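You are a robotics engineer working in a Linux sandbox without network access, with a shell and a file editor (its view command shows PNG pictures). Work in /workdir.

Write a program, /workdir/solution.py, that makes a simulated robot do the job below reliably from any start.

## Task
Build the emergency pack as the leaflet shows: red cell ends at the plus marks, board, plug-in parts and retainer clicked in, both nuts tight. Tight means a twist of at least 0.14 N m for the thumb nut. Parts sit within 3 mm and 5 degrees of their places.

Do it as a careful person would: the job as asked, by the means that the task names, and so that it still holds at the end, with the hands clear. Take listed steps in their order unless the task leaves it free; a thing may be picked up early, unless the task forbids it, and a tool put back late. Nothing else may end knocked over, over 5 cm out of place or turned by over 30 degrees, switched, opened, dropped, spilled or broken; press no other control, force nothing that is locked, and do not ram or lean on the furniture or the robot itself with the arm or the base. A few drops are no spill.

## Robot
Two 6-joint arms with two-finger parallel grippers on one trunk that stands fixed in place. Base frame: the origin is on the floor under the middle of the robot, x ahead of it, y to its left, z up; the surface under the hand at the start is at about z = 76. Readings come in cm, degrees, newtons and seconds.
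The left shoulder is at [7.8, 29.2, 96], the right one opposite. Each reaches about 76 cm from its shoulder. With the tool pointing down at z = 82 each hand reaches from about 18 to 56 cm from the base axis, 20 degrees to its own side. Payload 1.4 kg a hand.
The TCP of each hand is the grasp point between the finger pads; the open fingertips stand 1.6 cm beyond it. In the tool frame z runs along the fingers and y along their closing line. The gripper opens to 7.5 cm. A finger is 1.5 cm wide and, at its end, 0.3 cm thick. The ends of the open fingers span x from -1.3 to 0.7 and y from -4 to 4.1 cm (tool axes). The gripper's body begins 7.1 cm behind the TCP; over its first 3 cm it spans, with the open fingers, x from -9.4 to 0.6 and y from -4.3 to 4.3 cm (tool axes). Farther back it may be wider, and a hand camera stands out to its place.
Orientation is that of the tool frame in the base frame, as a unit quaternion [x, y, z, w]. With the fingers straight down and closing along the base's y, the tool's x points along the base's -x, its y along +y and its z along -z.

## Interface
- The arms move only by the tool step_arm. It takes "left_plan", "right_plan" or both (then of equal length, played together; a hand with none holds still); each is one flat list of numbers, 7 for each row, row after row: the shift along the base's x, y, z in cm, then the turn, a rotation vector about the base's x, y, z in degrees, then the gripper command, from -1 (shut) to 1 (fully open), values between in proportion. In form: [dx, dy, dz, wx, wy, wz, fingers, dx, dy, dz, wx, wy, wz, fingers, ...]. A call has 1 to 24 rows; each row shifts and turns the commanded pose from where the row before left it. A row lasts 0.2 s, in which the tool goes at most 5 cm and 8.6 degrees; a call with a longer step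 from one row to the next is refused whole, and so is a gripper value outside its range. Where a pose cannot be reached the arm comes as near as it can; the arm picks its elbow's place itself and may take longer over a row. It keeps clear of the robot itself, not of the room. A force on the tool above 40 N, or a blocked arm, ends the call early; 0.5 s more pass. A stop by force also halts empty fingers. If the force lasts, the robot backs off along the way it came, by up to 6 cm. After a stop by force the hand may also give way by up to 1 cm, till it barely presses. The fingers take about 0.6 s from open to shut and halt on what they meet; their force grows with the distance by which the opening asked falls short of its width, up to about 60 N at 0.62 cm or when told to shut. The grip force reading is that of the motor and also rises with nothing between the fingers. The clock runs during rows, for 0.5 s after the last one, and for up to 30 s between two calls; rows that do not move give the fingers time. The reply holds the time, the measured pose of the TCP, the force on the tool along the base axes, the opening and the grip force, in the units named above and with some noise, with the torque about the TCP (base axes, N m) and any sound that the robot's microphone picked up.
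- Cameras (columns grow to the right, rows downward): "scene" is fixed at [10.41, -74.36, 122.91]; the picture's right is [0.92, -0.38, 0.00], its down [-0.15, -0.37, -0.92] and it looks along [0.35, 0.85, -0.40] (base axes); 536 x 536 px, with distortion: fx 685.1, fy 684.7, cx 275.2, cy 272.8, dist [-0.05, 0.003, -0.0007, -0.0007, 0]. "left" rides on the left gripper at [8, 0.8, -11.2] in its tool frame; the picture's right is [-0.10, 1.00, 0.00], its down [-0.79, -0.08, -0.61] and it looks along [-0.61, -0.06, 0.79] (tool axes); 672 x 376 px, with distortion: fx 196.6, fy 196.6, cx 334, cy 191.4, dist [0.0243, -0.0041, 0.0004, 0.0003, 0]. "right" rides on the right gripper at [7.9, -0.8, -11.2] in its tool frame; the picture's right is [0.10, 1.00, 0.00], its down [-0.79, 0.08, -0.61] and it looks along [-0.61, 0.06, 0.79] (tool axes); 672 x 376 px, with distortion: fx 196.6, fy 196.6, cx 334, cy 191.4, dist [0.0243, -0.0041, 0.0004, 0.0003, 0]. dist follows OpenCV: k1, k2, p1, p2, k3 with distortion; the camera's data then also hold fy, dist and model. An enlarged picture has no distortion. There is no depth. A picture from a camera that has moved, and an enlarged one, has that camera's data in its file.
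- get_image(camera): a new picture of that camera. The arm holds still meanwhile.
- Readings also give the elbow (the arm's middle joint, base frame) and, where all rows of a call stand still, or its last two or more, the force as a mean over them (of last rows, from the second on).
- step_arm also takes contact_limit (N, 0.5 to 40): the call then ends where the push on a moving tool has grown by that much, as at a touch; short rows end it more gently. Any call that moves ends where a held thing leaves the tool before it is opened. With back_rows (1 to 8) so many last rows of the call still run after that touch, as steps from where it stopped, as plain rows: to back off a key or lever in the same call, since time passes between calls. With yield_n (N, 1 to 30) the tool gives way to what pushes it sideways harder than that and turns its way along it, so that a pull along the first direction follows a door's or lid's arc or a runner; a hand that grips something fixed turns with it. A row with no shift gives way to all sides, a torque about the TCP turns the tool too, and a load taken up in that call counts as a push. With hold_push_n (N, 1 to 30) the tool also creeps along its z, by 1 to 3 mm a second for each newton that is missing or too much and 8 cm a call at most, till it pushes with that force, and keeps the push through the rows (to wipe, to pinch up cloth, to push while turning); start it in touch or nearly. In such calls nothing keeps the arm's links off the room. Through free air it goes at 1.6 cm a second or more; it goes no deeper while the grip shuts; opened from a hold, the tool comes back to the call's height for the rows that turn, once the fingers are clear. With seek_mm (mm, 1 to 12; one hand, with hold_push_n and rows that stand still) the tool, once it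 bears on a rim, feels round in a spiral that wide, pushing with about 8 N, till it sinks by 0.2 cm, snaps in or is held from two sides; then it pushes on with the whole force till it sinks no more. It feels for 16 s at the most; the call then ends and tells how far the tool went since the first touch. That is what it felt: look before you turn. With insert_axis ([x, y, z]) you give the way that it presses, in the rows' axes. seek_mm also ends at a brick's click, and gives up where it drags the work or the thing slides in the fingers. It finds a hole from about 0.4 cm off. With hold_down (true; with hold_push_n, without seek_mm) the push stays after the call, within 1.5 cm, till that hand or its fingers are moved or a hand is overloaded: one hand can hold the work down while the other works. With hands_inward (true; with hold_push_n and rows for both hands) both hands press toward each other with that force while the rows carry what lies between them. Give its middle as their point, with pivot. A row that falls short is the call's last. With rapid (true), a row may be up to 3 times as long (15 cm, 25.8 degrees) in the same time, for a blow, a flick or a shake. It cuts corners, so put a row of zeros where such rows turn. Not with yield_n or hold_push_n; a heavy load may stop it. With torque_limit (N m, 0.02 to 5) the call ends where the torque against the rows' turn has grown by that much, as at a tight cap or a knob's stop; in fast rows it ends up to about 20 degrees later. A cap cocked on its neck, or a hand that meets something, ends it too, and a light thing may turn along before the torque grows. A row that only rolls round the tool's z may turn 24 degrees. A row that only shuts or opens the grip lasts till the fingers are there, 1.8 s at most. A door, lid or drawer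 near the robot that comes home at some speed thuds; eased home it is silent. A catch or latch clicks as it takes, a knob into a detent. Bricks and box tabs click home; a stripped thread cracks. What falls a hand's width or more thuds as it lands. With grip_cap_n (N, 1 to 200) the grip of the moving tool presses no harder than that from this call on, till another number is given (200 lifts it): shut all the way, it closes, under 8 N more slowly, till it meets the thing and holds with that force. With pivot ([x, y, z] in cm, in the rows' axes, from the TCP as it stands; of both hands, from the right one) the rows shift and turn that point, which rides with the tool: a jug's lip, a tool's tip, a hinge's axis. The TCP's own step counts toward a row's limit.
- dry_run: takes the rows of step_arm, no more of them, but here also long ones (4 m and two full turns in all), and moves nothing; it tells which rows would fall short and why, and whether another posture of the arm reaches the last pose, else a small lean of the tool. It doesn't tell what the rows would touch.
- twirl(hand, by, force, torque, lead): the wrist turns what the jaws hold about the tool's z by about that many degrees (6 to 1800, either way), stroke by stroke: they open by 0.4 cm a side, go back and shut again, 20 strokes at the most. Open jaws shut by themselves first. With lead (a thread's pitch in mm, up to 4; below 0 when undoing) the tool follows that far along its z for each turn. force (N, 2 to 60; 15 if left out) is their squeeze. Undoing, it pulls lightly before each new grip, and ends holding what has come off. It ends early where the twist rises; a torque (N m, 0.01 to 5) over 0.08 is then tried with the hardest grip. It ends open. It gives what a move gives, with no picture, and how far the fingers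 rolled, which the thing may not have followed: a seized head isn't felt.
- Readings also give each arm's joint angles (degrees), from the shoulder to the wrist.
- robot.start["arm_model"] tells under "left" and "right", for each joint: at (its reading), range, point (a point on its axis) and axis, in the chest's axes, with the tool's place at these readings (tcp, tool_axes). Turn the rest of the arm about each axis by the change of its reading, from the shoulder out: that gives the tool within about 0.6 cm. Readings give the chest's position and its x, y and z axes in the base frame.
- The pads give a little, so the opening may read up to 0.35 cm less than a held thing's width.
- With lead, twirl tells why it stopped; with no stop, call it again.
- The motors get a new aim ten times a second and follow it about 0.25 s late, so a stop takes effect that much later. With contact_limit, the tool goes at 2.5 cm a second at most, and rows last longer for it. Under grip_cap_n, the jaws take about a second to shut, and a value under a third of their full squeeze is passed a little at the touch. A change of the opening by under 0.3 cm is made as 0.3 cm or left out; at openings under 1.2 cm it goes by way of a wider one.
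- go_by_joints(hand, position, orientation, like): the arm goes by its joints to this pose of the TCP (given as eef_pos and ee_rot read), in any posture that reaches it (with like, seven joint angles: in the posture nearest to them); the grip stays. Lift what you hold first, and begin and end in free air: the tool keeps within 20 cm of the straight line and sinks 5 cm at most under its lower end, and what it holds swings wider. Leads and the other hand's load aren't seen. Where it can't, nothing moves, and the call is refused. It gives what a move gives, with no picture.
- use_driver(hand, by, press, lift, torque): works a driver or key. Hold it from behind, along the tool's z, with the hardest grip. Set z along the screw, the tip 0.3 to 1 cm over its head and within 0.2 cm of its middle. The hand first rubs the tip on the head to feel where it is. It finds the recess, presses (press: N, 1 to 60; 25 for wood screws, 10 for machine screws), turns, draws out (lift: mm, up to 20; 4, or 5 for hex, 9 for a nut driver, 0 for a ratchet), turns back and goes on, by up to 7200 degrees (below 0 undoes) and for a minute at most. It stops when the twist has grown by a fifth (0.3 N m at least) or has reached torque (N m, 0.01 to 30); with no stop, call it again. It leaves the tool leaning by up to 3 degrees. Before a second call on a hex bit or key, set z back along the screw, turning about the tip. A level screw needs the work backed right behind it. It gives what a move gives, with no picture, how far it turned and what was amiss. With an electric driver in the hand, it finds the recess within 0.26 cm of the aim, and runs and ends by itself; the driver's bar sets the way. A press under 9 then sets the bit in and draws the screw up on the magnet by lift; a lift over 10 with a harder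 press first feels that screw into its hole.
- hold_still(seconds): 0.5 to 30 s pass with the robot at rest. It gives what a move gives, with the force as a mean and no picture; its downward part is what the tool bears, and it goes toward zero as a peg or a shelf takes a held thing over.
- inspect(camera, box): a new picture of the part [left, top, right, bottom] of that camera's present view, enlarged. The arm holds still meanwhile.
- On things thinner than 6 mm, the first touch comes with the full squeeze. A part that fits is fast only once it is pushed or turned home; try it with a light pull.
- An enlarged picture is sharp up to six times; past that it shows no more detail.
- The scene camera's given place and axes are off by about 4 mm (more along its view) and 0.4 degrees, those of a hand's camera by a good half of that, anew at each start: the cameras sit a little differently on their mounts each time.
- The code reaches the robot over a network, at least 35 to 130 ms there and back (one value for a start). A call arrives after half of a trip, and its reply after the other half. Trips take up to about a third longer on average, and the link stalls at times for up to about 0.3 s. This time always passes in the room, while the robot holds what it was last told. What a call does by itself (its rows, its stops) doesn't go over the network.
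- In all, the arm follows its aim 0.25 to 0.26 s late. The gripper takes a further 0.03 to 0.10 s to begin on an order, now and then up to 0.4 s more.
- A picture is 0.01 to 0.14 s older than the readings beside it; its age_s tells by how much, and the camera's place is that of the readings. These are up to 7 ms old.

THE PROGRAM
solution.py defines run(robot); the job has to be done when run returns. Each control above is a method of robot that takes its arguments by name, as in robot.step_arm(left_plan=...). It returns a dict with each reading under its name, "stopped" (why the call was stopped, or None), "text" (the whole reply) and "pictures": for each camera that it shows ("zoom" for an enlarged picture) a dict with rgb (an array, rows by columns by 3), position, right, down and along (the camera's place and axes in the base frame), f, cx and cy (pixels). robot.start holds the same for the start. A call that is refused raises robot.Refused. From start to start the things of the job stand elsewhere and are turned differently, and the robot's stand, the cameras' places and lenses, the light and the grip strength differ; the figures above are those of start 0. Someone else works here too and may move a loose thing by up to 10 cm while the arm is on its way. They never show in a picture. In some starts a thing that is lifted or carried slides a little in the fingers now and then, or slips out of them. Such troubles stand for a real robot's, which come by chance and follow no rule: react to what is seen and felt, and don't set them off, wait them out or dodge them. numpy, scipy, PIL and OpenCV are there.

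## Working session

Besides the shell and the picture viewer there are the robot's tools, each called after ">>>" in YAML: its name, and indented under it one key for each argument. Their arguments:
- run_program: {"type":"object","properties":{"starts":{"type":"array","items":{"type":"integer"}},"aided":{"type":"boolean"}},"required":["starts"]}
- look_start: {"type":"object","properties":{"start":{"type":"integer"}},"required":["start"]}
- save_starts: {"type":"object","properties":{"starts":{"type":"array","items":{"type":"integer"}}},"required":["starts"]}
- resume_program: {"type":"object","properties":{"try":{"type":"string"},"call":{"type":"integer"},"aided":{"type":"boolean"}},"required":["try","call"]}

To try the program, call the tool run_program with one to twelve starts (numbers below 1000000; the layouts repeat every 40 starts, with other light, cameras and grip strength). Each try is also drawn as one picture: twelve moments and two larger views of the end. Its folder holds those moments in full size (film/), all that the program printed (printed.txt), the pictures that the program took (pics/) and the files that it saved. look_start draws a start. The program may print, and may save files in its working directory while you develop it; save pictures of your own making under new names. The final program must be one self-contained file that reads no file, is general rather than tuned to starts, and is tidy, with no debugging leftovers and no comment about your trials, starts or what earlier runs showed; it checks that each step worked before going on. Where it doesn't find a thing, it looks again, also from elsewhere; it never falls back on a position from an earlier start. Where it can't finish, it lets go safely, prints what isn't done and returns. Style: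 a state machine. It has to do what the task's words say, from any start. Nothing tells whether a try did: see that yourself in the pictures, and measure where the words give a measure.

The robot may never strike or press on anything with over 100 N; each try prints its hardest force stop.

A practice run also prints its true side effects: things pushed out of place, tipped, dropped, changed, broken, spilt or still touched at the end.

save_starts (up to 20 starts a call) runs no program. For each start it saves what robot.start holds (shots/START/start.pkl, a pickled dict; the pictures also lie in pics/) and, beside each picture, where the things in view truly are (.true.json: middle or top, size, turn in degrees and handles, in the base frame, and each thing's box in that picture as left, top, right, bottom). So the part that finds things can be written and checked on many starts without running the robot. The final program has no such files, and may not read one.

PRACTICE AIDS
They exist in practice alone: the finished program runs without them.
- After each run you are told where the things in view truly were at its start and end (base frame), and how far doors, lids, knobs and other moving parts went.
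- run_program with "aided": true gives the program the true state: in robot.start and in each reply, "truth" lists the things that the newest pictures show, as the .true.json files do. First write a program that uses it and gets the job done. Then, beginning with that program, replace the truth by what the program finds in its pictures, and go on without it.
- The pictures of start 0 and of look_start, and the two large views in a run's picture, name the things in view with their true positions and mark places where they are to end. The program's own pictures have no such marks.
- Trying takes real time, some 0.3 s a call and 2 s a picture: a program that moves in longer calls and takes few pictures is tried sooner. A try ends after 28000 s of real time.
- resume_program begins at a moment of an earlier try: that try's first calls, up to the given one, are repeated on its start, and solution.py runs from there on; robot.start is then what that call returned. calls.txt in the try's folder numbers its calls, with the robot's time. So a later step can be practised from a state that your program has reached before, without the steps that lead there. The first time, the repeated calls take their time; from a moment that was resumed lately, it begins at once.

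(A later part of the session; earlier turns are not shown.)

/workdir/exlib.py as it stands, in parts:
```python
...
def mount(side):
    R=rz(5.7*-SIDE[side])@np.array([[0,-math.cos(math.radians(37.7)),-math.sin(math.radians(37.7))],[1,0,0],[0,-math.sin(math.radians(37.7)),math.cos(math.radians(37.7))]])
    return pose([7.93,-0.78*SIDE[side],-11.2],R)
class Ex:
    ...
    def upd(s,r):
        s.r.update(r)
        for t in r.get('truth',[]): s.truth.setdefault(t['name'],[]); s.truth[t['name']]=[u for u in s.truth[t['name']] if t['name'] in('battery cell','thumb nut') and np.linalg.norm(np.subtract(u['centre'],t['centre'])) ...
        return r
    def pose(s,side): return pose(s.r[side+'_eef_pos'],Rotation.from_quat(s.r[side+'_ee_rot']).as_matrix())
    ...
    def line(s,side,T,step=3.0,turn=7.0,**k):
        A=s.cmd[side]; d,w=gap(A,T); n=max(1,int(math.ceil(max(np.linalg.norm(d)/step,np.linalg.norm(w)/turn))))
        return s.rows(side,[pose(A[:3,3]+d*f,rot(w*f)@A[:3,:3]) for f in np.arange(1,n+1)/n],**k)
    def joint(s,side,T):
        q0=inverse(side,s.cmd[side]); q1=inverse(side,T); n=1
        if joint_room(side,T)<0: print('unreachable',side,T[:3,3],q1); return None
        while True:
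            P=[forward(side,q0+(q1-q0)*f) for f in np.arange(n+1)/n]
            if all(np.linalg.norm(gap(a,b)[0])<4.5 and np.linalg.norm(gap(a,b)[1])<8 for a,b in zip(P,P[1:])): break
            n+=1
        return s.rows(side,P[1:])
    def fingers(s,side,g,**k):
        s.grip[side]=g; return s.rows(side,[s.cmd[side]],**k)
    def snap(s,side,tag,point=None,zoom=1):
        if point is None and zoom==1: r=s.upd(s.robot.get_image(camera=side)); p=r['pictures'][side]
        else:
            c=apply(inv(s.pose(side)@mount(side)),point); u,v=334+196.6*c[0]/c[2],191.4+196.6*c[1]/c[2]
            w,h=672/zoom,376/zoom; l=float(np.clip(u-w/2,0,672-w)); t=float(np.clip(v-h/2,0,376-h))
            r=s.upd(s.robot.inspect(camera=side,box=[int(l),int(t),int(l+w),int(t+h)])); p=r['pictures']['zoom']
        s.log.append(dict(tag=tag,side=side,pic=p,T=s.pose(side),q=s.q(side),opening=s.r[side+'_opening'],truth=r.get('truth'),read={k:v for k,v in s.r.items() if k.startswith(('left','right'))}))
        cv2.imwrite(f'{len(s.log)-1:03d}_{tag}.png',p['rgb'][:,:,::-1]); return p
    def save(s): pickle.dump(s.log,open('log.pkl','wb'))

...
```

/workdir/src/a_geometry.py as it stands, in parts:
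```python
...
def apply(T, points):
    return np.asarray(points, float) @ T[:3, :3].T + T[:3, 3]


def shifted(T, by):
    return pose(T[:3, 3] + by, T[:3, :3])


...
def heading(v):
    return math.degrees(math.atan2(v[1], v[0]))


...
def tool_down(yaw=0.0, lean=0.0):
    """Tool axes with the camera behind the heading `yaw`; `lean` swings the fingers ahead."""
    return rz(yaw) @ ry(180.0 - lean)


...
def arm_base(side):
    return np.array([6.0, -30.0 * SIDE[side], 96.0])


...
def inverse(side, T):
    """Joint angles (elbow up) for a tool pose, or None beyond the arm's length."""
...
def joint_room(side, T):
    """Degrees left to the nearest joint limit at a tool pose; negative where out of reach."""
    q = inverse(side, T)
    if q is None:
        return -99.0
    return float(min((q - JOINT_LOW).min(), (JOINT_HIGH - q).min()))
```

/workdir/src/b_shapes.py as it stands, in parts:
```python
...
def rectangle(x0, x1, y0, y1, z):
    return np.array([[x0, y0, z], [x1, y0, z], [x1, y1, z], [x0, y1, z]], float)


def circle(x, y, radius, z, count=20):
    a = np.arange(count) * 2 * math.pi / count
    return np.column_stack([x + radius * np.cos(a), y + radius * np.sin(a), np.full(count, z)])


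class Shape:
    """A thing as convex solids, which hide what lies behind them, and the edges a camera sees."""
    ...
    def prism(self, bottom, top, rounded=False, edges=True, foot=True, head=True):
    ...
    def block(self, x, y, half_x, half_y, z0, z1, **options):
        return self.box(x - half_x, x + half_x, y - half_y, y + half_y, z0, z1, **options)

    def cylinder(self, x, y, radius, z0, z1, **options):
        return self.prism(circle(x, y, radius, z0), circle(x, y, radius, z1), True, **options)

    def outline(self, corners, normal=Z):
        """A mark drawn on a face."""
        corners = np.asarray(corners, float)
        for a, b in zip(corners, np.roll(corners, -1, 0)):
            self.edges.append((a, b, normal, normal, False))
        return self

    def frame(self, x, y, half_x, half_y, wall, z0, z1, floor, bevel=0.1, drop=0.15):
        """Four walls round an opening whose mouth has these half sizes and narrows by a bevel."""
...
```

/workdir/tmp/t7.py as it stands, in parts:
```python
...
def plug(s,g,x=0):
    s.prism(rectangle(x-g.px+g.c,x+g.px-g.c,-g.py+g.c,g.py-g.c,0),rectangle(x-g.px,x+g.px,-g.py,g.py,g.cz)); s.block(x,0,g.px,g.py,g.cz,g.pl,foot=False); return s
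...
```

```bash
cd /workdir && cat devlib.py metro.py summ.py mont.py; cat tmp/t4.py tmp/t5.py tmp/t7.py tmp/t8.py; python3 summ.py
```

```text
"""Development helpers: load all src parts into one namespace."""
import glob, os
def load(ns, upto=None):
    for f in sorted(glob.glob('/workdir/src/*.py')):
        exec(compile(open(f).read(), f, 'exec'), ns)
        if upto and os.path.basename(f).startswith(upto): break

def overlay(ns, view, items, scale=2, label=None):
    """items: (shape, pose[, colour]) drawn as dots on the view."""
    import cv2, numpy as np
    im=cv2.resize(view.rgb[:,:,::-1].copy(),None,fx=scale,fy=scale,interpolation=cv2.INTER_CUBIC)
    for it in items:
        sh,T=it[:2]; col=it[2] if len(it)>2 else (255,0,255)
        p,d=sh.points(*ns['visible_edges'](sh,T,view,4.0,3000))
        if not len(p): continue
        for u,v in (view.project(ns['apply'](T,p))+0.5)*scale-0.5:
            cv2.circle(im,(int(round(u*16)),int(round(v*16))),12,col,-1,cv2.LINE_AA,4)
    if label: cv2.putText(im,label,(5,20),0,0.6,(0,255,255),2)
    return im

def rectify(ns, view, T, z, xr, yr, ppc=60, grid=True):
    import cv2, numpy as np
    xs=np.arange(xr[0],xr[1],1/ppc); ys=np.arange(yr[1],yr[0],-1/ppc)
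    P=np.stack(list(np.meshgrid(xs,ys))+[np.full((len(ys),len(xs)),z)],-1)
    uv=view.project(ns['apply'](T,P)).astype(np.float32)
    im=cv2.remap(view.rgb[:,:,::-1].copy(),uv,None,cv2.INTER_CUBIC)
    if grid:
        for x in range(int(np.ceil(xr[0])),int(xr[1])+1):
            u=int(round((x-xr[0])*ppc)); cv2.putText(im,str(x),(u+2,12),0,0.4,(0,255,255),1)
            for y in range(int(np.ceil(yr[0])),int(yr[1])+1):
                v=int(round((yr[1]-y)*ppc)); cv2.drawMarker(im,(u,v),(0,255,255),cv2.MARKER_CROSS,7,1)
        for y in range(int(np.ceil(yr[0])),int(yr[1])+1): cv2.putText(im,str(y),(2,int(round((yr[1]-y)*ppc))-2),0,0.4,(0,255,255),1)
    return im
"""Dimension fitting (development)."""
import sys; sys.path.insert(0,'/workdir')
import devlib, pickle; devlib.load(globals())
from mont import mont
np.set_printoptions(precision=2,suppress=True,linewidth=200)
def V(e):
    p=e['pic'] if 'pic' in e else e
    return View(p,pose(p['position'],np.array([p['right'],p['down'],p['along']]).T))
def ov(v,items,scale=1,label=None): return devlib.overlay(globals(),v,items,scale,label)
def rect(*a,**k): return devlib.rectify(globals(),*a,**k)
def bundle(build,P,free,stations,reaches=(6,4,3,3,2,2),sigma=0.3,verbose=True,pp=(1,1,1,.1,.1,.1),home=None):
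    """stations: list of [views, T]"""
    P=dict(P); P0=dict(P); n=len(free)
    for reach in reaches:
        cache={}
        def shapes(v):
            key=getattr(v,'key',None)
            if key not in cache:
                b=build if key is None else (lambda Q:build(Q,key))
                cache[key]=b(P),[b(dict(P,**{k:P[k]+1e-3})) for k in free]
            return cache[key]
        rows=[]
        for si,(views,T) in enumerate(stations):
            for v in views:
                sh,alt=shapes(v)
                idx,fr=visible_edges(sh,T,v,3.0,2500)
                if len(idx)<5: continue
                p,d=sh.points(idx,fr); px,nm=edge_pixels(p,d,T,v); off,w=edge_candidates(v,px,nm,reach)
                M=inv(v.camera)@T; seen=apply(M,p)
                pull=np.column_stack([nm,-(nm*seen[:,:2]).sum(1)/seen[:,2]]); pull=(pull*v.f/seen[:,2:])@M[:3,:3]
                J=np.zeros((len(p),n+6*len(stations))); J[:,n+6*si:n+6*si+6]=np.hstack([pull,np.radians(np.cross(p,pull))])
                for j,a in enumerate(alt): J[:,j]=((a.points(idx,fr)[0]-p)/1e-3*pull).sum(1)
                rows.append((J,off,w))
        J=np.vstack([r[0] for r in rows]); off=np.vstack([r[1] for r in rows]); w=np.vstack([r[2] for r in rows]); x=np.zeros(J.shape[1])
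        for width in (0.6*reach,0.45*reach,0.33*reach,0.33*reach):
            width=max(width,0.7); err=off-(J@x)[:,None]; merit=w/(1+(err/width)**2)**2; b=np.arange(len(J)),merit.argmax(1); W=merit[b]*0.2
            pr=np.diag([1/sigma**2]*n+list(pp)*len(stations)); g0=np.zeros(J.shape[1]); g0[:n]=[(P0[k]-P[k])/sigma**2 for k in free]
            if home is not None:
                for si,s in enumerate(stations): o=inv(home)@s[1]; g0[n+6*si:n+6*si+6]=-np.array(pp)*np.append(o[:3,3],rotvec(o))
            H=J.T@(J*W[:,None])+pr; x=np.linalg.solve(H,J.T@(W*off[b])+g0)
        for j,k in enumerate(free): P[k]+=x[j]
        for si,s in enumerate(stations): s[1]=nudge(s[1],x[n+6*si:n+6*si+6])
    sd=np.sqrt(np.diag(np.linalg.inv(H)))
    if verbose: print(' '.join(f'{k}={P[k]:.3f}' +(f'(±{sd[j]:.2f})' if sd[j]>0.01 else '') for j,k in enumerate(free)),'| support',round(float((w[b]*np.exp(-0.5*(err[b]/1.5)**2)).mean()),2))
    return P
L16=pickle.load(open('/workdir/runs/005_start16/log.pkl','rb')); L0=pickle.load(open('/workdir/runs/004_start0/log.pkl','rb'))
import pickle, json, glob, numpy as np, sys
for i in range(40):
    try: s=pickle.load(open(f'shots/{i}/start.pkl','rb'))
    except Exception as e: continue
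    T={}
    for c in ('scene','left','right'):
        for t in json.load(open(f'shots/{i}/pics/000_{c}.true.json'))['things']:
            T[(t['name'],tuple(t['centre']))]=t
    print('==',i,len(T),s['left_eef_pos'],s['right_eef_pos'],s['chest position'],s['pictures']['scene']['position'])
    print('  '+'; '.join(f"{t['name'].split()[-1] if 'terminal' not in t['name'] else t['name'][:4]} {t['centre'][0]:.0f},{t['centre'][1]:.0f},{t['centre'][2]:.1f} y{t['yaw']:.0f} t{t['tilt']}" for k,t in sorted(T.items())))
import sys, cv2, numpy as np
def mont(files, out, cols=3, scale=1.0):
    ims=[cv2.imread(f) if isinstance(f,str) else f for f in files]
    ims=[cv2.resize(i,None,fx=scale,fy=scale,interpolation=cv2.INTER_CUBIC if scale>1 else cv2.INTER_AREA) for i in ims]
    h=max(i.shape[0] for i in ims); w=max(i.shape[1] for i in ims)
    rows=(len(ims)+cols-1)//cols
    M=np.zeros((rows*h,cols*w,3),np.uint8)
    for k,i in enumerate(ims):
        M[(k//cols)*h:(k//cols)*h+i.shape[0],(k%cols)*w:(k%cols)*w+i.shape[1]]=i
    cv2.imwrite(out,M)
if __name__=='__main__':
    mont(sys.argv[4:],sys.argv[1],int(sys.argv[2]),float(sys.argv[3]))
from metro import *
def bcase(P):
    g=type('P',(),P); s=Shape().frame(0,0,14-g.wall,2.9-g.wall,g.wall,0,g.h,g.fl).box(-14,14,-2.9,2.9,0,g.fl,edges=False)
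    for x in (-g.px,g.px): s.cylinder(x,0,g.pr,g.fl,g.ph).cylinder(x,0,g.sr,g.ph,g.sh-0.1,head=False).prism(circle(x,0,g.sr,g.sh-.1),circle(x,0,g.sr2,g.sh),True,foot=False)
    iw=2.9-g.wall
    s.box(g.w1-g.wt,g.w1,-iw,iw,g.fl,g.wh).box(g.w2,g.w2+g.wt,-iw,iw,g.fl,g.wh)
    for k in (-1,1): s.box(g.w1,g.w2,*sorted((k*g.r0,k*g.r1)),g.fl,g.rh)
    for i in (-1,0,1):
        x=g.cx+i*g.cp; a,b=g.pa,g.pb
        s.outline([[x+u,g.py+v,g.fl] for u,v in ((b,b),(a,b),(a,-b),(b,-b),(b,-a),(-b,-a),(-b,-b),(-a,-b),(-a,b),(-b,b),(-b,a),(b,a))])
        for y in (-g.cy,g.cy):
            s.block(x,y,g.ci,g.cw,g.fl,g.cs)
            for k in (-1,1):
                s.prism(rectangle(x+k*g.ci,x+k*g.co,y-g.cw,y+g.cw,g.fl),rectangle(x+k*g.ci,x+k*g.co,y-g.cw,y+g.cw,g.ch1))
                s.prism(rectangle(x+k*g.ci,x+k*g.co,y-g.cw,y+g.cw,g.ch1),rectangle(x+k*g.ct,x+k*g.co,y-g.cw,y+g.cw,g.ch),foot=False)
    for k in (-.5,.5): s.frame(g.cx+k*g.cp,0,g.sx,g.sy,g.sw,g.fl,g.sz)
    return s
P=dict(wall=.25,h=1.4,fl=.2,px=12.4,pr=.5,ph=3.8,sr=.25,sr2=.17,sh=5,w1=-2.35,w2=11.7,wt=.2,wh=1.3,r0=1.8,r1=2.5,rh=.5,cx=-7.2,cp=2.8,pa=.6,pb=.15,py=.8,cy=1.8,cw=.25,ci=.75,co=1.05,ct=.9,cs=.4,ch1=1.3,ch=1.6,sx=.3,sy=.7,sw=.14,sz=.8)
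case=bcase(P); S=[]
def init(vs,T0):
    c=search_edges(case,[T0@pose(rotation=rz(a)) for a in range(-6,7)],vs[0],3,3)
    f=fit_edges(case,c[0][1],vs[:1],[2,2,2,6,6,6],(8,6,4,3)); f=fit_edges(case,f.pose,vs,[2,2,2,6,6,6],(8,6,4,3)); S.append([vs,f.pose])
for i in (0,3,6,9,33,36,39,42): init([V(L16[i+k]) for k in range(3)],pose([35,-3,76],rz(-90)))
for i in (0,2,4,6): init([V(L0[i+k]) for k in range(2)],pose([39.2,5.8,76],rz(-90)))
for it in range(2): P=bundle(bcase,P,list(P),S,(8,6,4,3) if it==0 else (4,3,2,2))
pickle.dump((P,[s[1] for s in S]),open('tmp/case.pkl','wb'))
case=bcase(P)
for s in S: print(round(fit_edges(case,s[1],s[0],[2,2,2,6,6,6],(3,)).support,2),end=' ')
mont([ov(S[i][0][j],[(case,S[i][1])],1.4) for i,j in ((1,1),(2,1),(5,1),(7,1))],'tmp/a.png',2)
def bboard(P):
    g=type('P',(),P); s=Shape().box(-7,7,-2.5,2.5,0,g.t).block(g.tx,0,g.ta,g.tb,g.t,g.th).block(g.tx,0,g.tc,g.tb+.02,g.t,g.th+.02)
    for i in range(5):
        x,a,b=P[f'x{i}'],P[f'a{i}'],P[f'b{i}']; s.frame(x,0,a,b,g.sw,g.t,g.sz); s.outline(rectangle(x-g.pa,x+g.pa,-b-g.pb,b+g.pb,g.t))
    for x,y in ((g.c0,g.cy),(g.c1,g.cy),(g.c1,-g.cy)): s.cylinder(x,y,g.cr,g.t,g.chh)
    return s
B=dict(t=.16,tx=-.5,ta=1.1,tb=1.1,tc=.62,th=2.1,sw=.12,sz=.95,pa=.87,pb=.52,c0=-3.65,c1=2.15,cy=1.85,cr=.4,chh=1.0,x0=-5.7,x1=-3.45,x2=2.15,x3=4.1,x4=6.05,a0=.42,a1=.53,a2=.44,a3=.48,a4=.48,b0=1.3,b1=.65,b2=.44,b3=.85,b4=1.1)
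board=bboard(B); S=[]; T0=pose([43,-30.8,76],rz(-68))
for i in (47,49,51,53):
    vs=[V(L16[i+k]) for k in range(2)]; c=search_edges(board,[T0@pose(rotation=rz(a)) for a in range(-6,7)],vs[0],3,8)
    f=fit_edges(board,c[0][1],vs,[2,2,2,6,6,6],(20,12,8,4,3)); S.append([vs,f.pose])
for it in range(2): B=bundle(bboard,B,list(B),S,(8,6,4,3) if it==0 else (4,3,2,2))
board=bboard(B)
mont([ov(S[i][0][j],[(board,S[i][1])],1.4) for i,j in ((0,1),(1,0),(2,0),(3,1))],'tmp/b.png',2)
from metro import *
import json
def bcase(P):
    g=type('P',(),P); s=Shape().frame(0,0,14-g.wall,2.9-g.wall,g.wall,0,g.h,g.fl,g.bv,g.dr).box(-14,14,-2.9,2.9,0,g.fl,edges=False)
    for x in (-g.px,g.px): s.cylinder(x,0,g.pr,g.fl,g.ph).cylinder(x,0,g.sr,g.ph,g.sh-0.15,head=False).prism(circle(x,0,g.sr,g.sh-.15),circle(x,0,g.sr2,g.sh),True,foot=False)
    iw=2.9-g.wall-g.bv
    for k in (-1,1):
        sec=[(g.bh,g.fl),(g.bh+g.wt,g.fl),(g.bh+g.wt,g.wh),(g.bh+g.wb,g.wh),(g.bh,g.wh-g.wd)]
        s.prism(*[[[g.bx+k*u,y,z] for u,z in sec] for y in (-iw,iw)])
        s.box(g.bx-g.bh,g.bx+g.bh,*sorted((k*g.r0,k*iw)),g.fl,g.rh)
    for i in (-1,0,1):
        x=g.cx+i*g.cp; a,b=g.pa,g.pb
        s.outline([[x+u,g.py+v,g.fl] for u,v in ((b,b),(a,b),(a,-b),(b,-b),(b,-a),(-b,-a),(-b,-b),(-a,-b),(-a,b),(-b,b),(-b,a),(b,a))])
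        s.outline([[x+u,iw-.02,z] for u,z in ((-g.mw,g.m0),(g.mw,g.m0),(g.mw,g.m1),(-g.mw,g.m1))],-Y)
        for y in (-g.cy,g.cy):
            s.block(x,y,g.ci,g.cw,g.fl,g.cs)
            for k in (-1,1):
                sec=[(g.ci,g.fl),(g.co,g.fl),(g.co,g.ch),(g.ct,g.ch),(g.ci,g.ch1)]
                s.prism(*[[[x+k*u,v,z] for u,z in sec] for v in (y-g.cw,y+g.cw)])
    for k in (-.5,.5): s.frame(g.cx+k*g.cp,0,g.sx,g.sy,g.sw,g.fl,g.sz,g.fl,g.sb,g.sd)
    return s
P=dict(wall=.2,h=1.3,fl=.2,bv=.15,dr=.2,px=12.7,pr=.5,ph=3.6,sr=.24,sr2=.15,sh=5,bx=4.45,bh=7.05,wt=.3,wb=.15,wd=.2,wh=1.2,r0=1.85,rh=.4,cx=-7.5,cp=2.8,pa=.6,pb=.14,py=.82,cy=1.75,cw=.25,ci=.75,co=1.05,ct=.9,cs=.4,ch1=1.1,ch=1.3,sx=.31,sy=.71,sw=.12,sz=.8,sb=.1,sd=.15,mw=.5,m0=.4,m1=1.05)
_,Ts=pickle.load(open('tmp/case.pkl','rb'))
case=bcase(P); S=[]; rng=np.random.default_rng(0)
def init(vs,T0,T):
    best=fit_edges(case,T,vs,[2,2,2,6,6,6],(8,6,4,3))
    for k in range(8):
        f=fit_edges(case,nudge(best.pose,rng.normal(size=6)*[.15,.15,.3,2,.5,.3]),vs,[2,2,2,6,6,6],(6,4,3))
        if f.support>best.support: best=f
    print(round(best.support,2),end=' '); return [vs,best.pose,T0]
for i in (0,3,6,9,33,36,39,42): S.append(init([V(L16[i+k]) for k in range(3)],pose([35,-3,76],rz(-90)),Ts[len(S)]))
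for i in (0,2,4,6): S.append(init([V(L0[i+k]) for k in range(2)],pose([39.2,5.8,76],rz(-90)),Ts[len(S)]))
def SV(i):
    p=json.load(open(f'runs/001_start0/pics/{i:03d}_zoom.json')); p['rgb']=cv2.imread(f'runs/001_start0/pics/{i:03d}_zoom.png')[:,:,::-1].copy(); return V(p)
T0=pose([39.2,5.8,76],rz(-90)); S.append(init([SV(8),SV(9)],T0,pose(T0[:3,3]+[-.53,-.05,-.25],rot([-.1,.19,.53])@rz(-90))))
for it in range(2):
    S2=[s[:2] for s in S]; P=bundle(bcase,P,list(P),S2,(4,3,2,2)); case=bcase(P)
    S=[init(s[0],s[2],t[1]) for s,t in zip(S,S2)]
pickle.dump((P,[s[1] for s in S]),open('tmp/case2.pkl','wb'))
for s in S: print(*gap(s[2],s[1]))
mont([ov(S[i][0][j],[(case,S[i][1])],1.3) for i,j in ((4,1),(5,1))],'tmp/a.png',2)
from metro import *
def plug(s,g,x=0):
    s.prism(rectangle(x-g.px+g.c,x+g.px-g.c,-g.py+g.c,g.py-g.c,0),rectangle(x-g.px,x+g.px,-g.py,g.py,g.cz)); s.block(x,0,g.px,g.py,g.cz,g.pl,foot=False); return s
def bplug(P):
    g=type('P',(),P); return plug(Shape(),g).block(0,0,g.bx,g.by,g.pl,g.h)
def bbut(P):
    g=type('P',(),P); return plug(Shape(),g).cylinder(0,0,g.bx,g.pl,g.h-g.hz).prism(circle(0,0,g.bx,g.h-g.hz),circle(0,0,g.hr,g.h),True,foot=False)
def bret(P):
    g=type('P',(),P); s=plug(plug(Shape(),g,-g.sp),g,g.sp); return s.block(0,0,3.6,g.by,g.pl,g.z1).block(0,0,g.hx,g.hy,g.z1,g.h)
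base=dict(c=.08,cz=.15,pl=.75,h=2.0)
items=[(bplug,dict(base,px=.4,py=.5,bx=.6,by=.7),[L16[i] for i in (12,13,14)],[42.9,4.2,76.6],'y',('by','h')),
(bplug,dict(base,px=.3,py=1.15,bx=.5,by=1.35),[L0[i] for i in (9,13,17)],[46.2,42.2,77.1],'y',('by',)),
(bplug,dict(base,px=.35,py=.7,bx=.55,by=.9),[L16[i] for i in (18,19,20)],[40.4,31.6,77.15],'y',('by','h')),
(bplug,dict(base,px=.35,py=.95,bx=.55,by=1.15),[L16[i] for i in (57,58)],[28.7,-4.9,76.55],'y',('by','h')),
(bbut,dict(base,px=.3,py=.3,bx=.55,h=3.4,hz=.15,hr=.4),[L16[i] for i in (21,22,23)],[40.7,9.8,76.55],'y',('h',)),
(bret,dict(base,px=.19,py=.6,by=.9,sp=1.4,pl=1.65,z1=1.95,hx=1.8,hy=.5,h=2.9),[L16[i] for i in (24,25,26)],[34.9,17.6,77.5],'x',())]
ims=[]
for b,P,es,c,ax,fixed in items:
    sh=b(P); S=[]
    for e in es:
        v=V(e); lie=ry(90) if ax=='y' else rx(90)
        poses=[pose(c,rz(a)@lie)@pose([0,0,-P['h']/2]) for a in range(0,360,5)]
        fs=[fit_edges(sh,T,[v],[1,1,1,4,4,4],(10,6,4,3)) for _,T in search_edges(sh,poses,v,2.8,6,6)]
        f=max(fs,key=lambda f:f.support); S.append([[v],f.pose]); print(round(f.support,2),round(heading(f.pose[:3,2])),end=' | ')
    P=bundle(b,P,[k for k in P if k not in fixed],S,(5,4,3,3)); sh=b(P)
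    for s in S:
        im=ov(s[0][0],[(sh,s[1])],1); u,w=s[0][0].project(apply(s[1],[0,0,P['h']/2])).astype(int); u=np.clip(u,150,520); w=np.clip(w,130,245); ims.append(im[w-130:w+130,u-150:u+150])
mont(ims,'tmp/a.png',6)
from metro import *
from exlib import mount
Ls={s:pickle.load(open(f'runs/006_start{s}/log.pkl','rb')) for s in (0,3,11,16)}
def fing(P,opening):
    s=Shape()
    for k in (-1,1):
        secs=[rectangle(P[f'b{i}'],P[f'f{i}'],*sorted((k*(opening/2+P[f'i{i}']),k*(opening/2+P[f'o{i}']))),P[f'z{i}']) for i in range(4)]
        for i in range(3):
            n=len(s.edges); s.prism(secs[i],secs[i+1],foot=(i==0),head=False)
            s.edges[n:]=[e[:4]+(True,) for e in s.edges[n:]]
    return s
P={}
for i,r in enumerate([(1.6,.65,-.6,0,.17),(0.3,.65,-1.9,0.0,.42),(-1.1,.65,-3.3,.0,.65),(-4.5,.65,-6.5,.2,2.0)]):
    for k,v in zip('zfbio',r): P[f'{k}{i}']=v
S=[]
for s in Ls:
    for j,side in enumerate(SIDE):
        vs=[]
        for e in Ls[s][5*j:5*j+5]:
            v=View(e['pic'],mount(side)); v.key=round(e['opening'],1); vs.append(v)
        S.append([vs,np.eye(4)])
pp=(25,25,25,16,16,16)
bundle(fing,P,[],S,(14,8,5),pp=pp,home=np.eye(4))
free=[k for k in P if k not in('z0','z1','z3','f0')]
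for it in range(2): P=bundle(fing,P,free,S,(8,5,4,3),pp=pp,home=np.eye(4))
for s in S: print(s[1][:3,3],rotvec(s[1]))
print(np.mean([s[1][:3,3] for s in S],0))
mont([ov(S[i][0][j],[(fing(P,S[i][0][j].key),S[i][1])],1.3) for i,j in ((2,0),(3,2))],'tmp/a.png',2)
s0=pickle.load(open('shots/0/start.pkl','rb'))
import glob
for side in SIDE:
    Ms=[]
    for f in glob.glob('shots/*/start.pkl'):
        s=pickle.load(open(f,'rb')); p=s['pictures'][side]; M=inv(pose(s[side+'_eef_pos'],Rotation.from_quat(s[side+'_ee_rot']).as_matrix()))@V(p).camera; Ms.append(np.append(M[:3,3],rotvec(M[:3,:3]@mount(side)[:3,:3].T)))
    print(side,np.mean(Ms,0).round(3),np.std(Ms,0))
== 0 16 [27.97, 18.22, 102.76] [26.13, -7.77, 99.73] [0.0, 0.01, 96.0] [ 10.41 -74.36 122.91]
  cell 29,-14,77.0 y-136 t8; cell 33,-20,77.3 y76 t7; cell 47,-28,76.7 y-54 t0; rest 30,-22,76.8 y-81 t0; retainer 38,33,77.5 y163 t90; board 51,-9,77.0 y81 t0; selector 25,32,76.6 y60 t90; carrier 46,42,77.1 y-42 t90; block 44,35,76.6 y-117 t0; lamp 31,20,76.5 y-35 t90; main 30,32,76.5 y-156 t90; case 39,6,78.5 y-90 t0; cover 23,9,77.3 y94 t0; button 52,5,76.5 y-12 t90; nut 22,-11,76.6 y-122 t0; nut 31,-0,76.6 y-91 t0
== 1 16 [32.3, 28.58, 97.66] [26.96, -4.24, 100.26] [-0.01, 0.01, 96.0] [-26.61  82.69 188.86]
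  cell 31,-28,76.7 y68 t0; cell 47,-25,76.7 y140 t0; cell 47,-19,76.7 y162 t0; rest 36,-20,76.8 y-90 t0; retainer 34,39,77.5 y-141 t90; board 58,-28,77.0 y-119 t0; selector 58,38,76.6 y-169 t90; carrier 51,48,76.5 y139 t90; block 40,36,76.6 y-90 t0; lamp 26,32,76.5 y-116 t90; main 53,40,76.5 y-80 t90; case 38,7,78.5 y-85 t0; cover 22,3,77.3 y-90 t0; button 28,13,76.5 y-91 t90; nut 28,-10,76.6 y-151 t0; nut 29,-16,76.6 y97 t0
== 2 16 [27.17, 44.41, 97.54] [30.53, -13.45, 100.36] [-0.0, 0.02, 96.01] [ -2.6   13.5  220.82]
  cell 51,-39,77.5 y-90 t3; cell 51,-35,77.5 y-90 t3; cell 59,-28,76.7 y-166 t0; rest 51,-35,76.8 y-90 t0; retainer 48,27,77.5 y-169 t90; board 68,-38,77.0 y117 t0; selector 68,11,76.6 y-132 t90; carrier 40,11,76.5 y-18 t90; block 54,22,76.6 y-93 t0; lamp 41,26,76.5 y123 t90; main 43,16,76.5 y-7 t90; case 60,-7,78.5 y65 t0; cover 45,-10,77.3 y-98 t0; button 73,28,76.5 y-86 t90; nut 37,-8,76.6 y147 t0; nut 37,-26,76.6 y-74 t0
== 3 16 [30.36, 14.14, 97.56] [30.69, -13.44, 97.62] [0.0, -0.0, 96.0] [-65.82 -74.23 206.55]
  cell 22,-31,76.7 y97 t0; cell 37,-13,76.7 y-128 t0; cell 45,-25,76.7 y-46 t0; rest 36,-25,76.8 y-90 t0; retainer 40,28,77.5 y-116 t90; board 50,-10,77.0 y-120 t0; selector 41,42,77.2 y76 t90; carrier 27,27,76.5 y157 t90; block 44,34,76.6 y-90 t0; lamp 45,8,76.5 y-157 t90; main 50,9,76.5 y10 t90; case 38,6,78.5 y-85 t0; cover 24,1,77.3 y101 t0; button 54,23,76.5 y-94 t90; nut 22,-21,76.6 y-28 t0; nut 28,-30,76.6 y-113 t0
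== 4 16 [31.74, 10.49, 97.58] [28.53, -17.37, 100.36] [-0.0, -0.0, 96.0] [ -1.23  56.77 197.84]
  cell 39,-36,77.5 y-88 t3; cell 42,-49,76.7 y-40 t0; cell 57,-18,76.7 y94 t0; rest 39,-32,76.8 y-88 t0; retainer 41,12,77.5 y104 t90; board 57,-43,77.0 y-147 t0; selector 62,13,76.6 y-49 t90; carrier 45,28,77.1 y5 t90; block 46,20,76.6 y-103 t0; lamp 34,21,76.5 y142 t90; main 52,-7,76.5 y-150 t90; case 42,-9,78.5 y-90 t0; cover 30,-1,77.3 y-96 t0; button 61,-6,76.5 y-179 t90; nut 28,-35,76.6 y-82 t0; nut 32,-27,76.6 y-166 t0
== 5 15 [25.45, 9.92, 102.58] [31.12, -12.31, 99.64] [0.01, 0.01, 96.01] [  9.78 -12.21 217.39]
  cell 38,-34,76.7 y81 t0; cell 48,-22,77.5 y-92 t3; cell 48,-18,77.5 y-92 t3; rest 48,-22,76.8 y-92 t0; retainer 46,29,77.4 y-33 t180; board 69,-15,77.0 y-142 t0; selector 50,21,76.6 y-123 t90; carrier 58,24,76.5 y89 t90; lamp 32,37,76.5 y158 t90; main 63,-1,76.5 y-152 t90; case 48,2,78.5 y-86 t0; cover 35,8,77.3 y-109 t0; button 46,42,77.1 y141 t90; nut 35,-14,76.6 y-166 t0; nut 36,-28,76.6 y109 t0
== 6 16 [27.07, 44.58, 97.42] [28.29, -17.78, 101.94] [0.01, 0.0, 96.0] [  6.42  26.36 216.66]
  cell 31,-28,76.7 y-161 t124; cell 37,-19,76.7 y41 t0; cell 37,-38,77.0 y-32 t8; rest 41,-30,76.8 y-90 t0; retainer 29,26,76.9 y74 t90; board 55,-32,77.0 y-58 t0; selector 48,11,76.6 y28 t90; carrier 55,14,76.5 y-165 t90; block 45,26,76.6 y-90 t0; lamp 59,34,76.5 y118 t90; main 58,24,76.5 y140 t90; case 46,-6,78.5 y-100 t0; cover 32,2,77.3 y-99 t0; button 48,41,76.6 y-125 t90; nut 28,-32,76.6 y-63 t0; nut 29,-17,76.6 y-174 t0
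== 7 16 [30.41, 13.67, 97.69] [26.29, -46.19, 97.55] [0.01, 0.02, 95.99] [ 16.09 108.03 157.79]
  cell 54,-17,77.1 y176 t10; cell 56,-27,77.0 y-114 t23; cell 66,-38,76.7 y86 t0; rest 51,-25,76.8 y-90 t0; retainer 51,37,77.5 y-150 t90; board 65,-19,77.0 y-14 t0; selector 40,20,76.6 y-71 t90; carrier 49,15,76.5 y-67 t90; block 56,33,76.6 y-101 t0; lamp 52,42,77.1 y3 t90; main 55,32,77.1 y10 t90; case 59,1,78.5 y106 t0; cover 42,-1,77.3 y-92 t0; button 65,40,76.7 y-11 t97; nut 37,-20,76.6 y-163 t0; nut 46,-36,76.6 y-33 t0
== 8 16 [29.53, 15.68, 97.55] [28.27, -42.93, 97.35] [-0.0, -0.01, 96.01] [  2.82 -29.1  214.61]
  cell 37,-18,76.7 y-53 t1; cell 46,-18,77.5 y-119 t3; cell 63,-26,76.7 y-167 t0; rest 44,-22,76.8 y-119 t0; retainer 59,18,76.9 y-99 t90; board 61,-7,77.0 y111 t0; selector 62,4,76.6 y-132 t90; carrier 40,35,76.5 y178 t90; block 50,36,76.6 y-90 t0; lamp 34,33,76.5 y-9 t90; main 44,18,76.5 y8 t90; case 50,7,78.5 y-90 t0; cover 35,9,77.3 y76 t0; button 73,29,76.5 y-87 t90; nut 32,-14,76.6 y-66 t0; nut 32,-20,76.6 y-86 t0
== 9 16 [34.28, 19.59, 97.58] [28.7, -42.08, 97.3] [0.0, -0.02, 96.0] [ 11.79  73.61 151.2 ]
  cell 40,-34,76.7 y-169 t0; cell 47,-14,76.7 y-86 t0; cell 53,-20,77.5 y-87 t3; rest 54,-24,76.8 y-87 t0; retainer 44,30,76.9 y-139 t90; board 66,-13,77.0 y-96 t0; selector 62,18,76.6 y-78 t90; carrier 59,51,76.5 y-27 t90; block 55,36,76.6 y-90 t0; lamp 44,24,76.5 y34 t90; main 59,22,76.5 y8 t90; case 52,5,78.5 y-97 t0; cover 40,6,77.3 y-85 t0; button 69,0,76.5 y73 t90; nut 36,-19,76.6 y6 t0; nut 39,-14,76.6 y102 t0
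== 10 16 [30.83, 12.84, 97.69] [29.48, -15.74, 97.66] [0.01, 0.01, 96.0] [ 16.38 -81.38 111.37]
  cell 44,-21,77.3 y1 t0; cell 45,-38,76.7 y104 t0; cell 49,-31,76.7 y-30 t0; rest 41,-23,76.8 y-90 t0; retainer 47,25,77.5 y32 t90; board 59,-21,77.0 y91 t0; selector 37,16,76.6 y155 t90; carrier 65,8,76.5 y-165 t90; block 52,29,76.6 y-89 t0; lamp 66,21,76.5 y60 t90; main 49,35,77.1 y-97 t90; case 55,2,78.5 y-79 t0; cover 37,1,77.3 y-55 t0; button 47,46,76.5 y-76 t90; nut 31,-24,76.6 y64 t0; nut 36,-38,76.6 y-83 t0
== 11 16 [29.29, 15.94, 97.58] [30.65, -13.41, 97.57] [-0.0, -0.03, 95.97] [ 16.25 -18.41 187.94]
  cell 33,-29,77.0 y163 t7; cell 51,-4,76.7 y60 t0; cell 52,-18,76.7 y-90 t0; rest 36,-20,76.8 y-90 t0; retainer 52,21,76.9 y178 t90; board 56,-26,77.0 y-38 t0; selector 28,47,76.6 y171 t90; carrier 23,28,76.5 y108 t90; block 40,36,76.6 y-90 t0; lamp 54,5,76.5 y-102 t90; main 23,44,76.5 y-146 t90; case 37,7,78.5 y-78 t0; cover 21,10,77.3 y-93 t0; button 46,14,76.5 y-75 t90; nut 24,-10,76.6 y143 t0; nut 29,-24,76.6 y111 t0
== 12 16 [31.52, 23.74, 100.22] [26.36, -7.34, 97.58] [0.02, -0.0, 96.02] [ 20.67 100.18 113.2 ]
  cell 35,-21,76.7 y-76 t0; cell 41,-34,76.7 y106 t0; cell 42,-17,77.5 y-89 t3; rest 42,-21,76.8 y-89 t0; retainer 40,36,77.5 y116 t90; board 56,-26,77.0 y25 t0; selector 51,16,76.6 y90 t90; carrier 36,25,76.5 y22 t90; block 47,40,76.6 y-94 t0; lamp 53,50,77.1 y125 t90; main 30,27,76.5 y141 t90; case 45,7,78.5 y-90 t0; cover 31,8,77.3 y-64 t0; button 47,33,77.1 y23 t90; nut 29,-15,76.6 y-124 t0; nut 29,-24,76.6 y61 t0
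== 13 16 [26.94, 45.4, 97.57] [25.49, -47.51, 97.66] [-0.0, -0.0, 95.98] [ 20.97 -19.26 185.16]
  cell 53,-26,76.7 y1 t34; cell 55,-38,76.7 y164 t0; cell 59,-30,76.7 y27 t0; rest 49,-34,76.8 y-91 t0; retainer 49,12,77.5 y130 t90; board 66,-33,77.0 y-83 t0; selector 67,16,76.6 y-29 t90; carrier 36,30,76.5 y-61 t90; block 55,21,76.6 y-90 t0; lamp 67,36,76.5 y-13 t90; main 55,30,77.1 y83 t90; case 61,-6,78.5 y-79 t0; cover 40,-10,77.3 y-73 t0; button 41,12,76.5 y-62 t90; nut 40,-31,76.6 y-149 t0; nut 48,-45,76.6 y-53 t0
== 14 16 [24.53, 47.88, 97.56] [31.69, -10.78, 97.66] [0.01, 0.02, 96.0] [ 22.2  -76.38 195.7 ]
  cell 41,-32,77.4 y78 t10; cell 43,-20,77.1 y13 t18; cell 55,-17,76.7 y-123 t0; rest 44,-29,76.8 y-100 t0; retainer 38,34,76.9 y5 t90; board 60,-27,77.0 y-171 t0; selector 40,26,76.6 y-63 t90; carrier 76,37,76.5 y68 t90; block 50,30,76.6 y-91 t0; lamp 50,29,77.1 y99 t90; main 52,45,76.5 y111 t90; case 51,4,78.5 y-117 t0; cover 34,8,77.3 y85 t0; button 57,22,77.1 y3 t115; nut 34,-24,76.6 y-3 t0; nut 35,-15,76.6 y-149 t0
== 15 16 [31.3, 11.48, 97.58] [31.57, -11.03, 97.59] [-0.0, 0.0, 96.0] [ -8.28  87.08 114.74]
  cell 41,-16,77.5 y-90 t3; cell 46,-34,76.7 y-158 t0; cell 50,-24,76.7 y138 t0; rest 41,-20,76.8 y-90 t0; retainer 53,6,76.9 y43 t90; board 54,-14,77.0 y179 t0; selector 56,26,76.6 y128 t90; carrier 55,21,76.5 y107 t90; block 46,40,76.6 y-97 t0; lamp 29,15,76.5 y16 t90; main 53,48,77.1 y30 t90; case 45,7,78.5 y-90 t0; cover 36,2,77.3 y-92 t0; button 43,35,77.1 y16 t90; nut 28,-12,76.6 y-36 t0; nut 32,-18,76.6 y-147 t0
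== 16 16 [26.58, 6.15, 97.6] [33.44, -20.89, 97.56] [-0.01, 0.01, 96.01] [ -0.87 111.08 130.35]
  cell 26,-42,77.1 y152 t14; cell 29,-22,76.7 y169 t0; cell 30,-34,77.5 y-101 t3; rest 30,-34,76.8 y-101 t0; retainer 35,18,77.5 y-120 t90; board 43,-31,77.0 y-68 t0; selector 43,4,76.6 y-47 t90; carrier 19,22,76.5 y157 t90; block 35,27,76.6 y-74 t0; lamp 40,32,77.1 y-8 t90; leaflet 63,-4,89.3 y-100 t0; main 29,-5,76.5 y-43 t90; case 35,-3,78.5 y-90 t0; cover 23,-2,77.3 y-90 t0; button 41,10,76.5 y-124 t90; nut 34,-23,76.6 y98 t0
== 17 16 [31.07, 24.32, 97.57] [26.95, -4.71, 97.59] [-0.0, -0.01, 96.0] [ 20.05  26.29 181.31]
  cell 32,-4,77.2 y19 t13; cell 33,-25,76.7 y-46 t0; cell 53,-13,76.7 y142 t0; rest 34,-11,76.8 y-80 t0; retainer 44,42,77.5 y145 t90; board 50,5,77.0 y-75 t0; selector 53,21,76.6 y149 t90; carrier 36,32,77.1 y17 t90; block 40,41,76.6 y-90 t0; lamp 57,25,76.5 y-80 t90; main 34,54,76.5 y-27 t90; case 40,12,78.5 y-90 t0; cover 22,15,77.3 y82 t0; button 54,43,76.5 y-7 t90; nut 22,-16,76.6 y14 t0; nut 24,-21,76.6 y-21 t0
== 18 16 [23.86, 48.61, 101.12] [27.92, -43.44, 100.31] [0.0, 0.0, 96.0] [ 12.24  21.79 219.97]
  cell 38,-33,76.7 y-65 t0; cell 50,-14,77.5 y-87 t3; cell 59,-21,76.7 y36 t20; rest 51,-18,76.8 y-87 t0; retainer 39,33,77.4 y-1 t88; board 66,-5,77.0 y-71 t0; selector 62,26,76.6 y-74 t90; carrier 63,33,76.5 y28 t90; block 49,39,76.6 y-106 t0; lamp 49,29,77.1 y-126 t90; main 49,50,76.9 y59 t102; case 54,9,78.5 y-90 t0; cover 38,9,77.3 y-100 t0; button 66,8,76.5 y-112 t90; nut 41,-16,76.6 y-162 t0; nut 43,-26,76.6 y64 t0
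== 19 16 [26.8, 5.7, 97.57] [28.64, -17.18, 103.16] [0.0, -0.01, 96.0] [ 20.53 -40.49 211.99]
  cell 43,-14,76.7 y-94 t0; cell 50,-34,77.5 y-89 t3; cell 56,-22,76.7 y-37 t0; rest 50,-34,76.8 y-89 t0; retainer 52,21,77.5 y124 t90; board 72,-27,77.0 y91 t0; selector 48,7,76.6 y97 t90; carrier 43,29,76.5 y-30 t90; block 56,29,76.6 y-85 t0; lamp 63,-14,76.5 y145 t90; main 49,-11,76.5 y-148 t90; case 55,-3,78.5 y-90 t0; cover 40,7,77.3 y84 t0; button 62,38,77.1 y-33 t90; nut 40,-22,76.6 y-137 t0; nut 45,-22,76.6 y165 t0
```

View /workdir/start0/pics/000_scene.png

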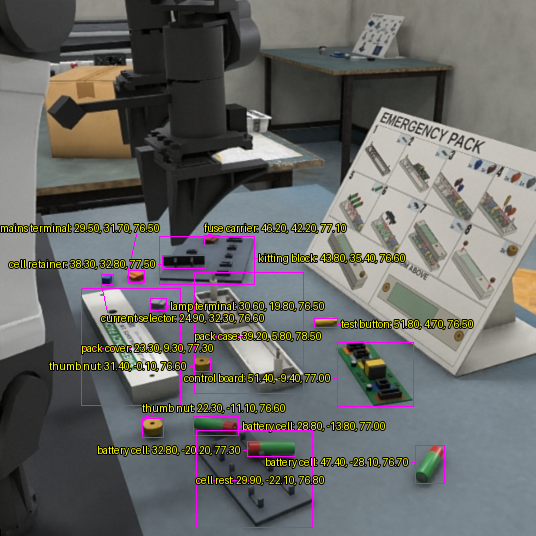

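```bash
cd /workdir && cat > src/c_models.py <<'EOF'


# ------------------------------------------------------------------ models
# The case's origin is the middle of its underside; its +x end takes the board.

POST_X, STUD_TOP, POST_TOP = 12.7, 4.95, 3.6
CELL_BAY_X, CELL_PITCH, CELL_RADIUS = -7.5, 2.8, 0.725
BOARD_X, BOARD_Z = 4.4, 0.5
CELL_XS = [CELL_BAY_X + k * CELL_PITCH for k in (-1, 0, 1)]

# Plug-in parts: place along the board, half sizes of the plug.
PLUGS = {"selector": (-3.6, 0.4, 0.5), "fuse": (-5.8, 0.3, 1.15), "mains": (6.0, 0.35, 0.95),
         "lamp": (4.0, 0.35, 0.7), "button": (2.0, 0.3, 0.3)}


def add_clips(shape, x, floor, saddle):
    for y in (-1.75, 1.75):
        shape.block(x, y, 0.75, 0.254, floor, saddle)
        section = [(0.75, floor), (1.06, floor), (1.06, saddle + 0.9), (0.907, saddle + 0.9), (0.75, saddle + 0.68)]
        for k in (-1, 1):
            shape.prism(*[[[x + k * u, v, z] for u, z in section] for v in (y - 0.254, y + 0.254)])


def add_plug(shape, x, half_x, half_y, length):
    tip = rectangle(x - half_x + 0.08, x + half_x - 0.08, 0.08 - half_y, half_y - 0.08, 0)
    shape.prism(tip, rectangle(x - half_x, x + half_x, -half_y, half_y, 0.12))
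    return shape.block(x, 0, half_x, half_y, 0.12, length, foot=False)


def case_shape():
    shape = Shape().frame(0, 0, 13.79, 2.69, 0.21, 0, 1.3, 0.2, 0.095, 0.11)
    shape.box(-14, 14, -2.9, 2.9, 0, 0.2, edges=False)
    for k in (-1, 1):
        x = k * POST_X
        shape.cylinder(x, 0, 0.55, 0.2, POST_TOP).cylinder(x, 0, 0.25, POST_TOP, STUD_TOP - 0.15, head=False)
        shape.prism(circle(x, 0, 0.25, STUD_TOP - 0.15), circle(x, 0, 0.15, STUD_TOP), True, foot=False)
        section = [(7.04, 0.2), (7.35, 0.2), (7.35, 1.19), (7.2, 1.19), (7.04, 0.99)]
        shape.prism(*[[[BOARD_X + k * u, y, z] for u, z in section] for y in (-2.6, 2.6)])
        shape.box(BOARD_X - 7.04, BOARD_X + 7.04, *sorted((k * 1.9, k * 2.6)), 0.2, BOARD_Z)
        shape.frame(CELL_BAY_X + k * CELL_PITCH / 2, 0, 0.31, 0.71, 0.116, 0.2, 0.8, 0.2, 0.095, 0.11)
    for x in CELL_XS:
        add_clips(shape, x, 0.2, 0.4)
    return shape


def board_shape():
    shape = Shape().block(0, 0, 7, 2.5, 0, 0.2).block(-0.8, 0, 1.09, 1.09, 0.2, 2.08)
    shape.block(-0.8, 0, 0.6, 1.11, 0.2, 2.1)
    for x, half_x, half_y in PLUGS.values():
        shape.frame(x, 0, half_x + 0.12, half_y + 0.12, 0.11, 0.2, 1.0, 0.2)
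        shape.outline(rectangle(x - 0.86, x + 0.86, -half_y - 0.72, half_y + 0.72, 0.2))
    for x, y in ((-3.8, 1.8), (2.0, 1.8), (2.0, -1.8)):
        shape.cylinder(x, y, 0.4, 0.2, 0.88)
    return shape


def plug_shape(name):
    _, half_x, half_y = PLUGS[name]
    shape = add_plug(Shape(), 0, half_x, half_y, 0.7)
    if name != "button":
        return shape.block(0, 0, half_x + 0.2, half_y + 0.2, 0.7, 2.0)
    shape.cylinder(0, 0, 0.55, 0.7, 3.25)
    return shape.prism(circle(0, 0, 0.55, 3.25), circle(0, 0, 0.4, 3.4), True, foot=False)


def retainer_shape():
    shape = Shape().block(0, 0, 3.6, 0.9, 1.68, 1.95).block(0, 0, 1.8, 0.52, 1.95, 2.9)
    for k in (-1, 1):
        add_plug(shape, k * CELL_PITCH / 2, 0.2, 0.6, 1.68)
    return shape


def cover_shape():
    shape = Shape().block(0, 0, 14, 2.9, 0, 2.6)
    for x, radius in ((-POST_X, 0.32), (POST_X, 0.32), (6.4, 0.67)):
        shape.outline(circle(x, 0, radius, 2.6))
    return shape.outline(rectangle(-10.5, 4.45, 0.67, 2.3, 2.6))


def nut_shape():
    return Shape().cylinder(0, 0, 1.08, 0, 1.3).outline(circle(0, 0, 0.27, 1.3, 12))


def cell_shape():
    """A cell lies along its y, with the red end at +y."""
    along_z = Shape().cylinder(0, 0, CELL_RADIUS, -2.5, 1.27).cylinder(0, 0, CELL_RADIUS, 1.27, 2.48)
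    return Shape().add(along_z, pose(rotation=rx(-90)))


def rest_shape():
    shape = Shape().block(0, 0, 6.5, 3.2, 0, 0.4)
    for x in (-4, 0, 4):
        add_clips(shape, x, 0.4, 0.8)
    return shape


def block_shape():
    shape = Shape().block(0, 0, 10, 7, 0, 0.6)
    for x, name in zip(range(-8, 9, 4), ("fuse", "selector", "button", "lamp", "mains")):
        shape.frame(x, 3.5, PLUGS[name][1] + 0.05, PLUGS[name][2] + 0.05, 0.25, 0.6, 1.2, 0.6, 0.01, 0.1)
    for k in (-1, 1):
        shape.frame(k * CELL_PITCH / 2, -3.5, 0.25, 0.65, 0.25, 0.6, 1.2, 0.6, 0.01, 0.1)
    return shape


# Sections of a finger in the tool frame: z, back x, front x, inner and outer y beyond half the opening.
FINGER = np.array([[1.6, -0.45, 0.62, 0.0, 0.28], [0.3, -1.62, 0.62, 0.0, 0.52],
                   [-1.16, -3.0, 0.63, 0.1, 0.76], [-4.5, -6.3, 0.63, 0.16, 2.16]])


def fingers_shape(opening):
    shape = Shape()
    for k in (-1, 1):
        sections = [rectangle(back, front, *sorted((k * (opening / 2 + inner), k * (opening / 2 + outer))), z)
                    for z, back, front, inner, outer in FINGER]
        for i in range(3):
            shape.prism(sections[i], sections[i + 1], foot=i == 0, head=False)
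    shape.edges = [edge[:4] + (True,) for edge in shape.edges]
    return shape


SHAPES = {"case": case_shape(), "board": board_shape(), "retainer": retainer_shape(), "cover": cover_shape(),
          "nut": nut_shape(), "cell": cell_shape(), "rest": rest_shape(), "block": block_shape(),
          **{name: plug_shape(name) for name in PLUGS}}
EOF
cat > solution.py <<'EOF'
import sys; sys.path.insert(0,'/workdir')
from exlib import *
def run(robot):
    e=Ex(robot); rng=np.random.default_rng(1)
    e.upd(robot.get_image(camera='scene'))
    tr={k:v[0] for k,v in e.truth.items()}
    print(list(tr))
    C=tr['pack case']; c=np.array(C['centre'],float); c[2]=77
    pickle.dump(e.truth,open('truth.pkl','wb'))
    for side in ('left','right'):
        other='right' if side=='left' else 'left'
        e.joint(other,pose([24,-42*SIDE[other],98],tool_down(0,0)))
        e.fingers(side,-0.6); e.snap(side,'fing',apply(e.pose(side),[0,0,0]),3.5); e.fingers(side,1)
        M=mount(side); n=0; cands=[]
        while len(cands)<32:
            az=heading(c-arm_base(side)); yaw=az+rng.uniform(-115,115); lean=rng.uniform(-35,35); R=tool_down(yaw,lean)@rx(rng.uniform(-25,25))
            off=rng.uniform(10,30); d=R@M[:3,:3]@np.array([rng.uniform(-.3,.3),-math.sin(math.radians(off)),math.cos(math.radians(off))])
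            T=pose(c+np.array([0,rng.uniform(-5,5),0])-d*rng.uniform(20,34)-R@M[:3,3],R)
            if joint_room(side,T)<4 or T[2,3]<85 or -d[2]<0.6: continue
            P=apply(T,[[0,0,0],[9,0,-12],[-9,0,-8],[0,0,-17],[-4,0,-24]])
            if P[:,0].min()<20 or P[:,0].max()>c[0]+12 or (P[:,1]*-SIDE[side]).min()<-15: continue
            cands.append((inverse(side,T),T))
        q=e.q(side)
        while cands:
            k=int(np.argmin([np.abs(a-q).max() for a,_ in cands])); q,T=cands.pop(k)
            e.joint(side,T); e.upd(robot.hold_still(seconds=0.5))
            e.snap(side,'c',c,1.6)
            if len(cands)%8==0:
                for dv in ([0.5,0,0],[-0.5,0,0],[0,0.5,0],[0,-0.5,0]):
                    e.line(side,shifted(e.cmd[side],dv)); e.upd(robot.hold_still(seconds=0.5)); e.snap(side,'d',c,2.5)
        e.save()
EOF
```

```text
(no output)
```

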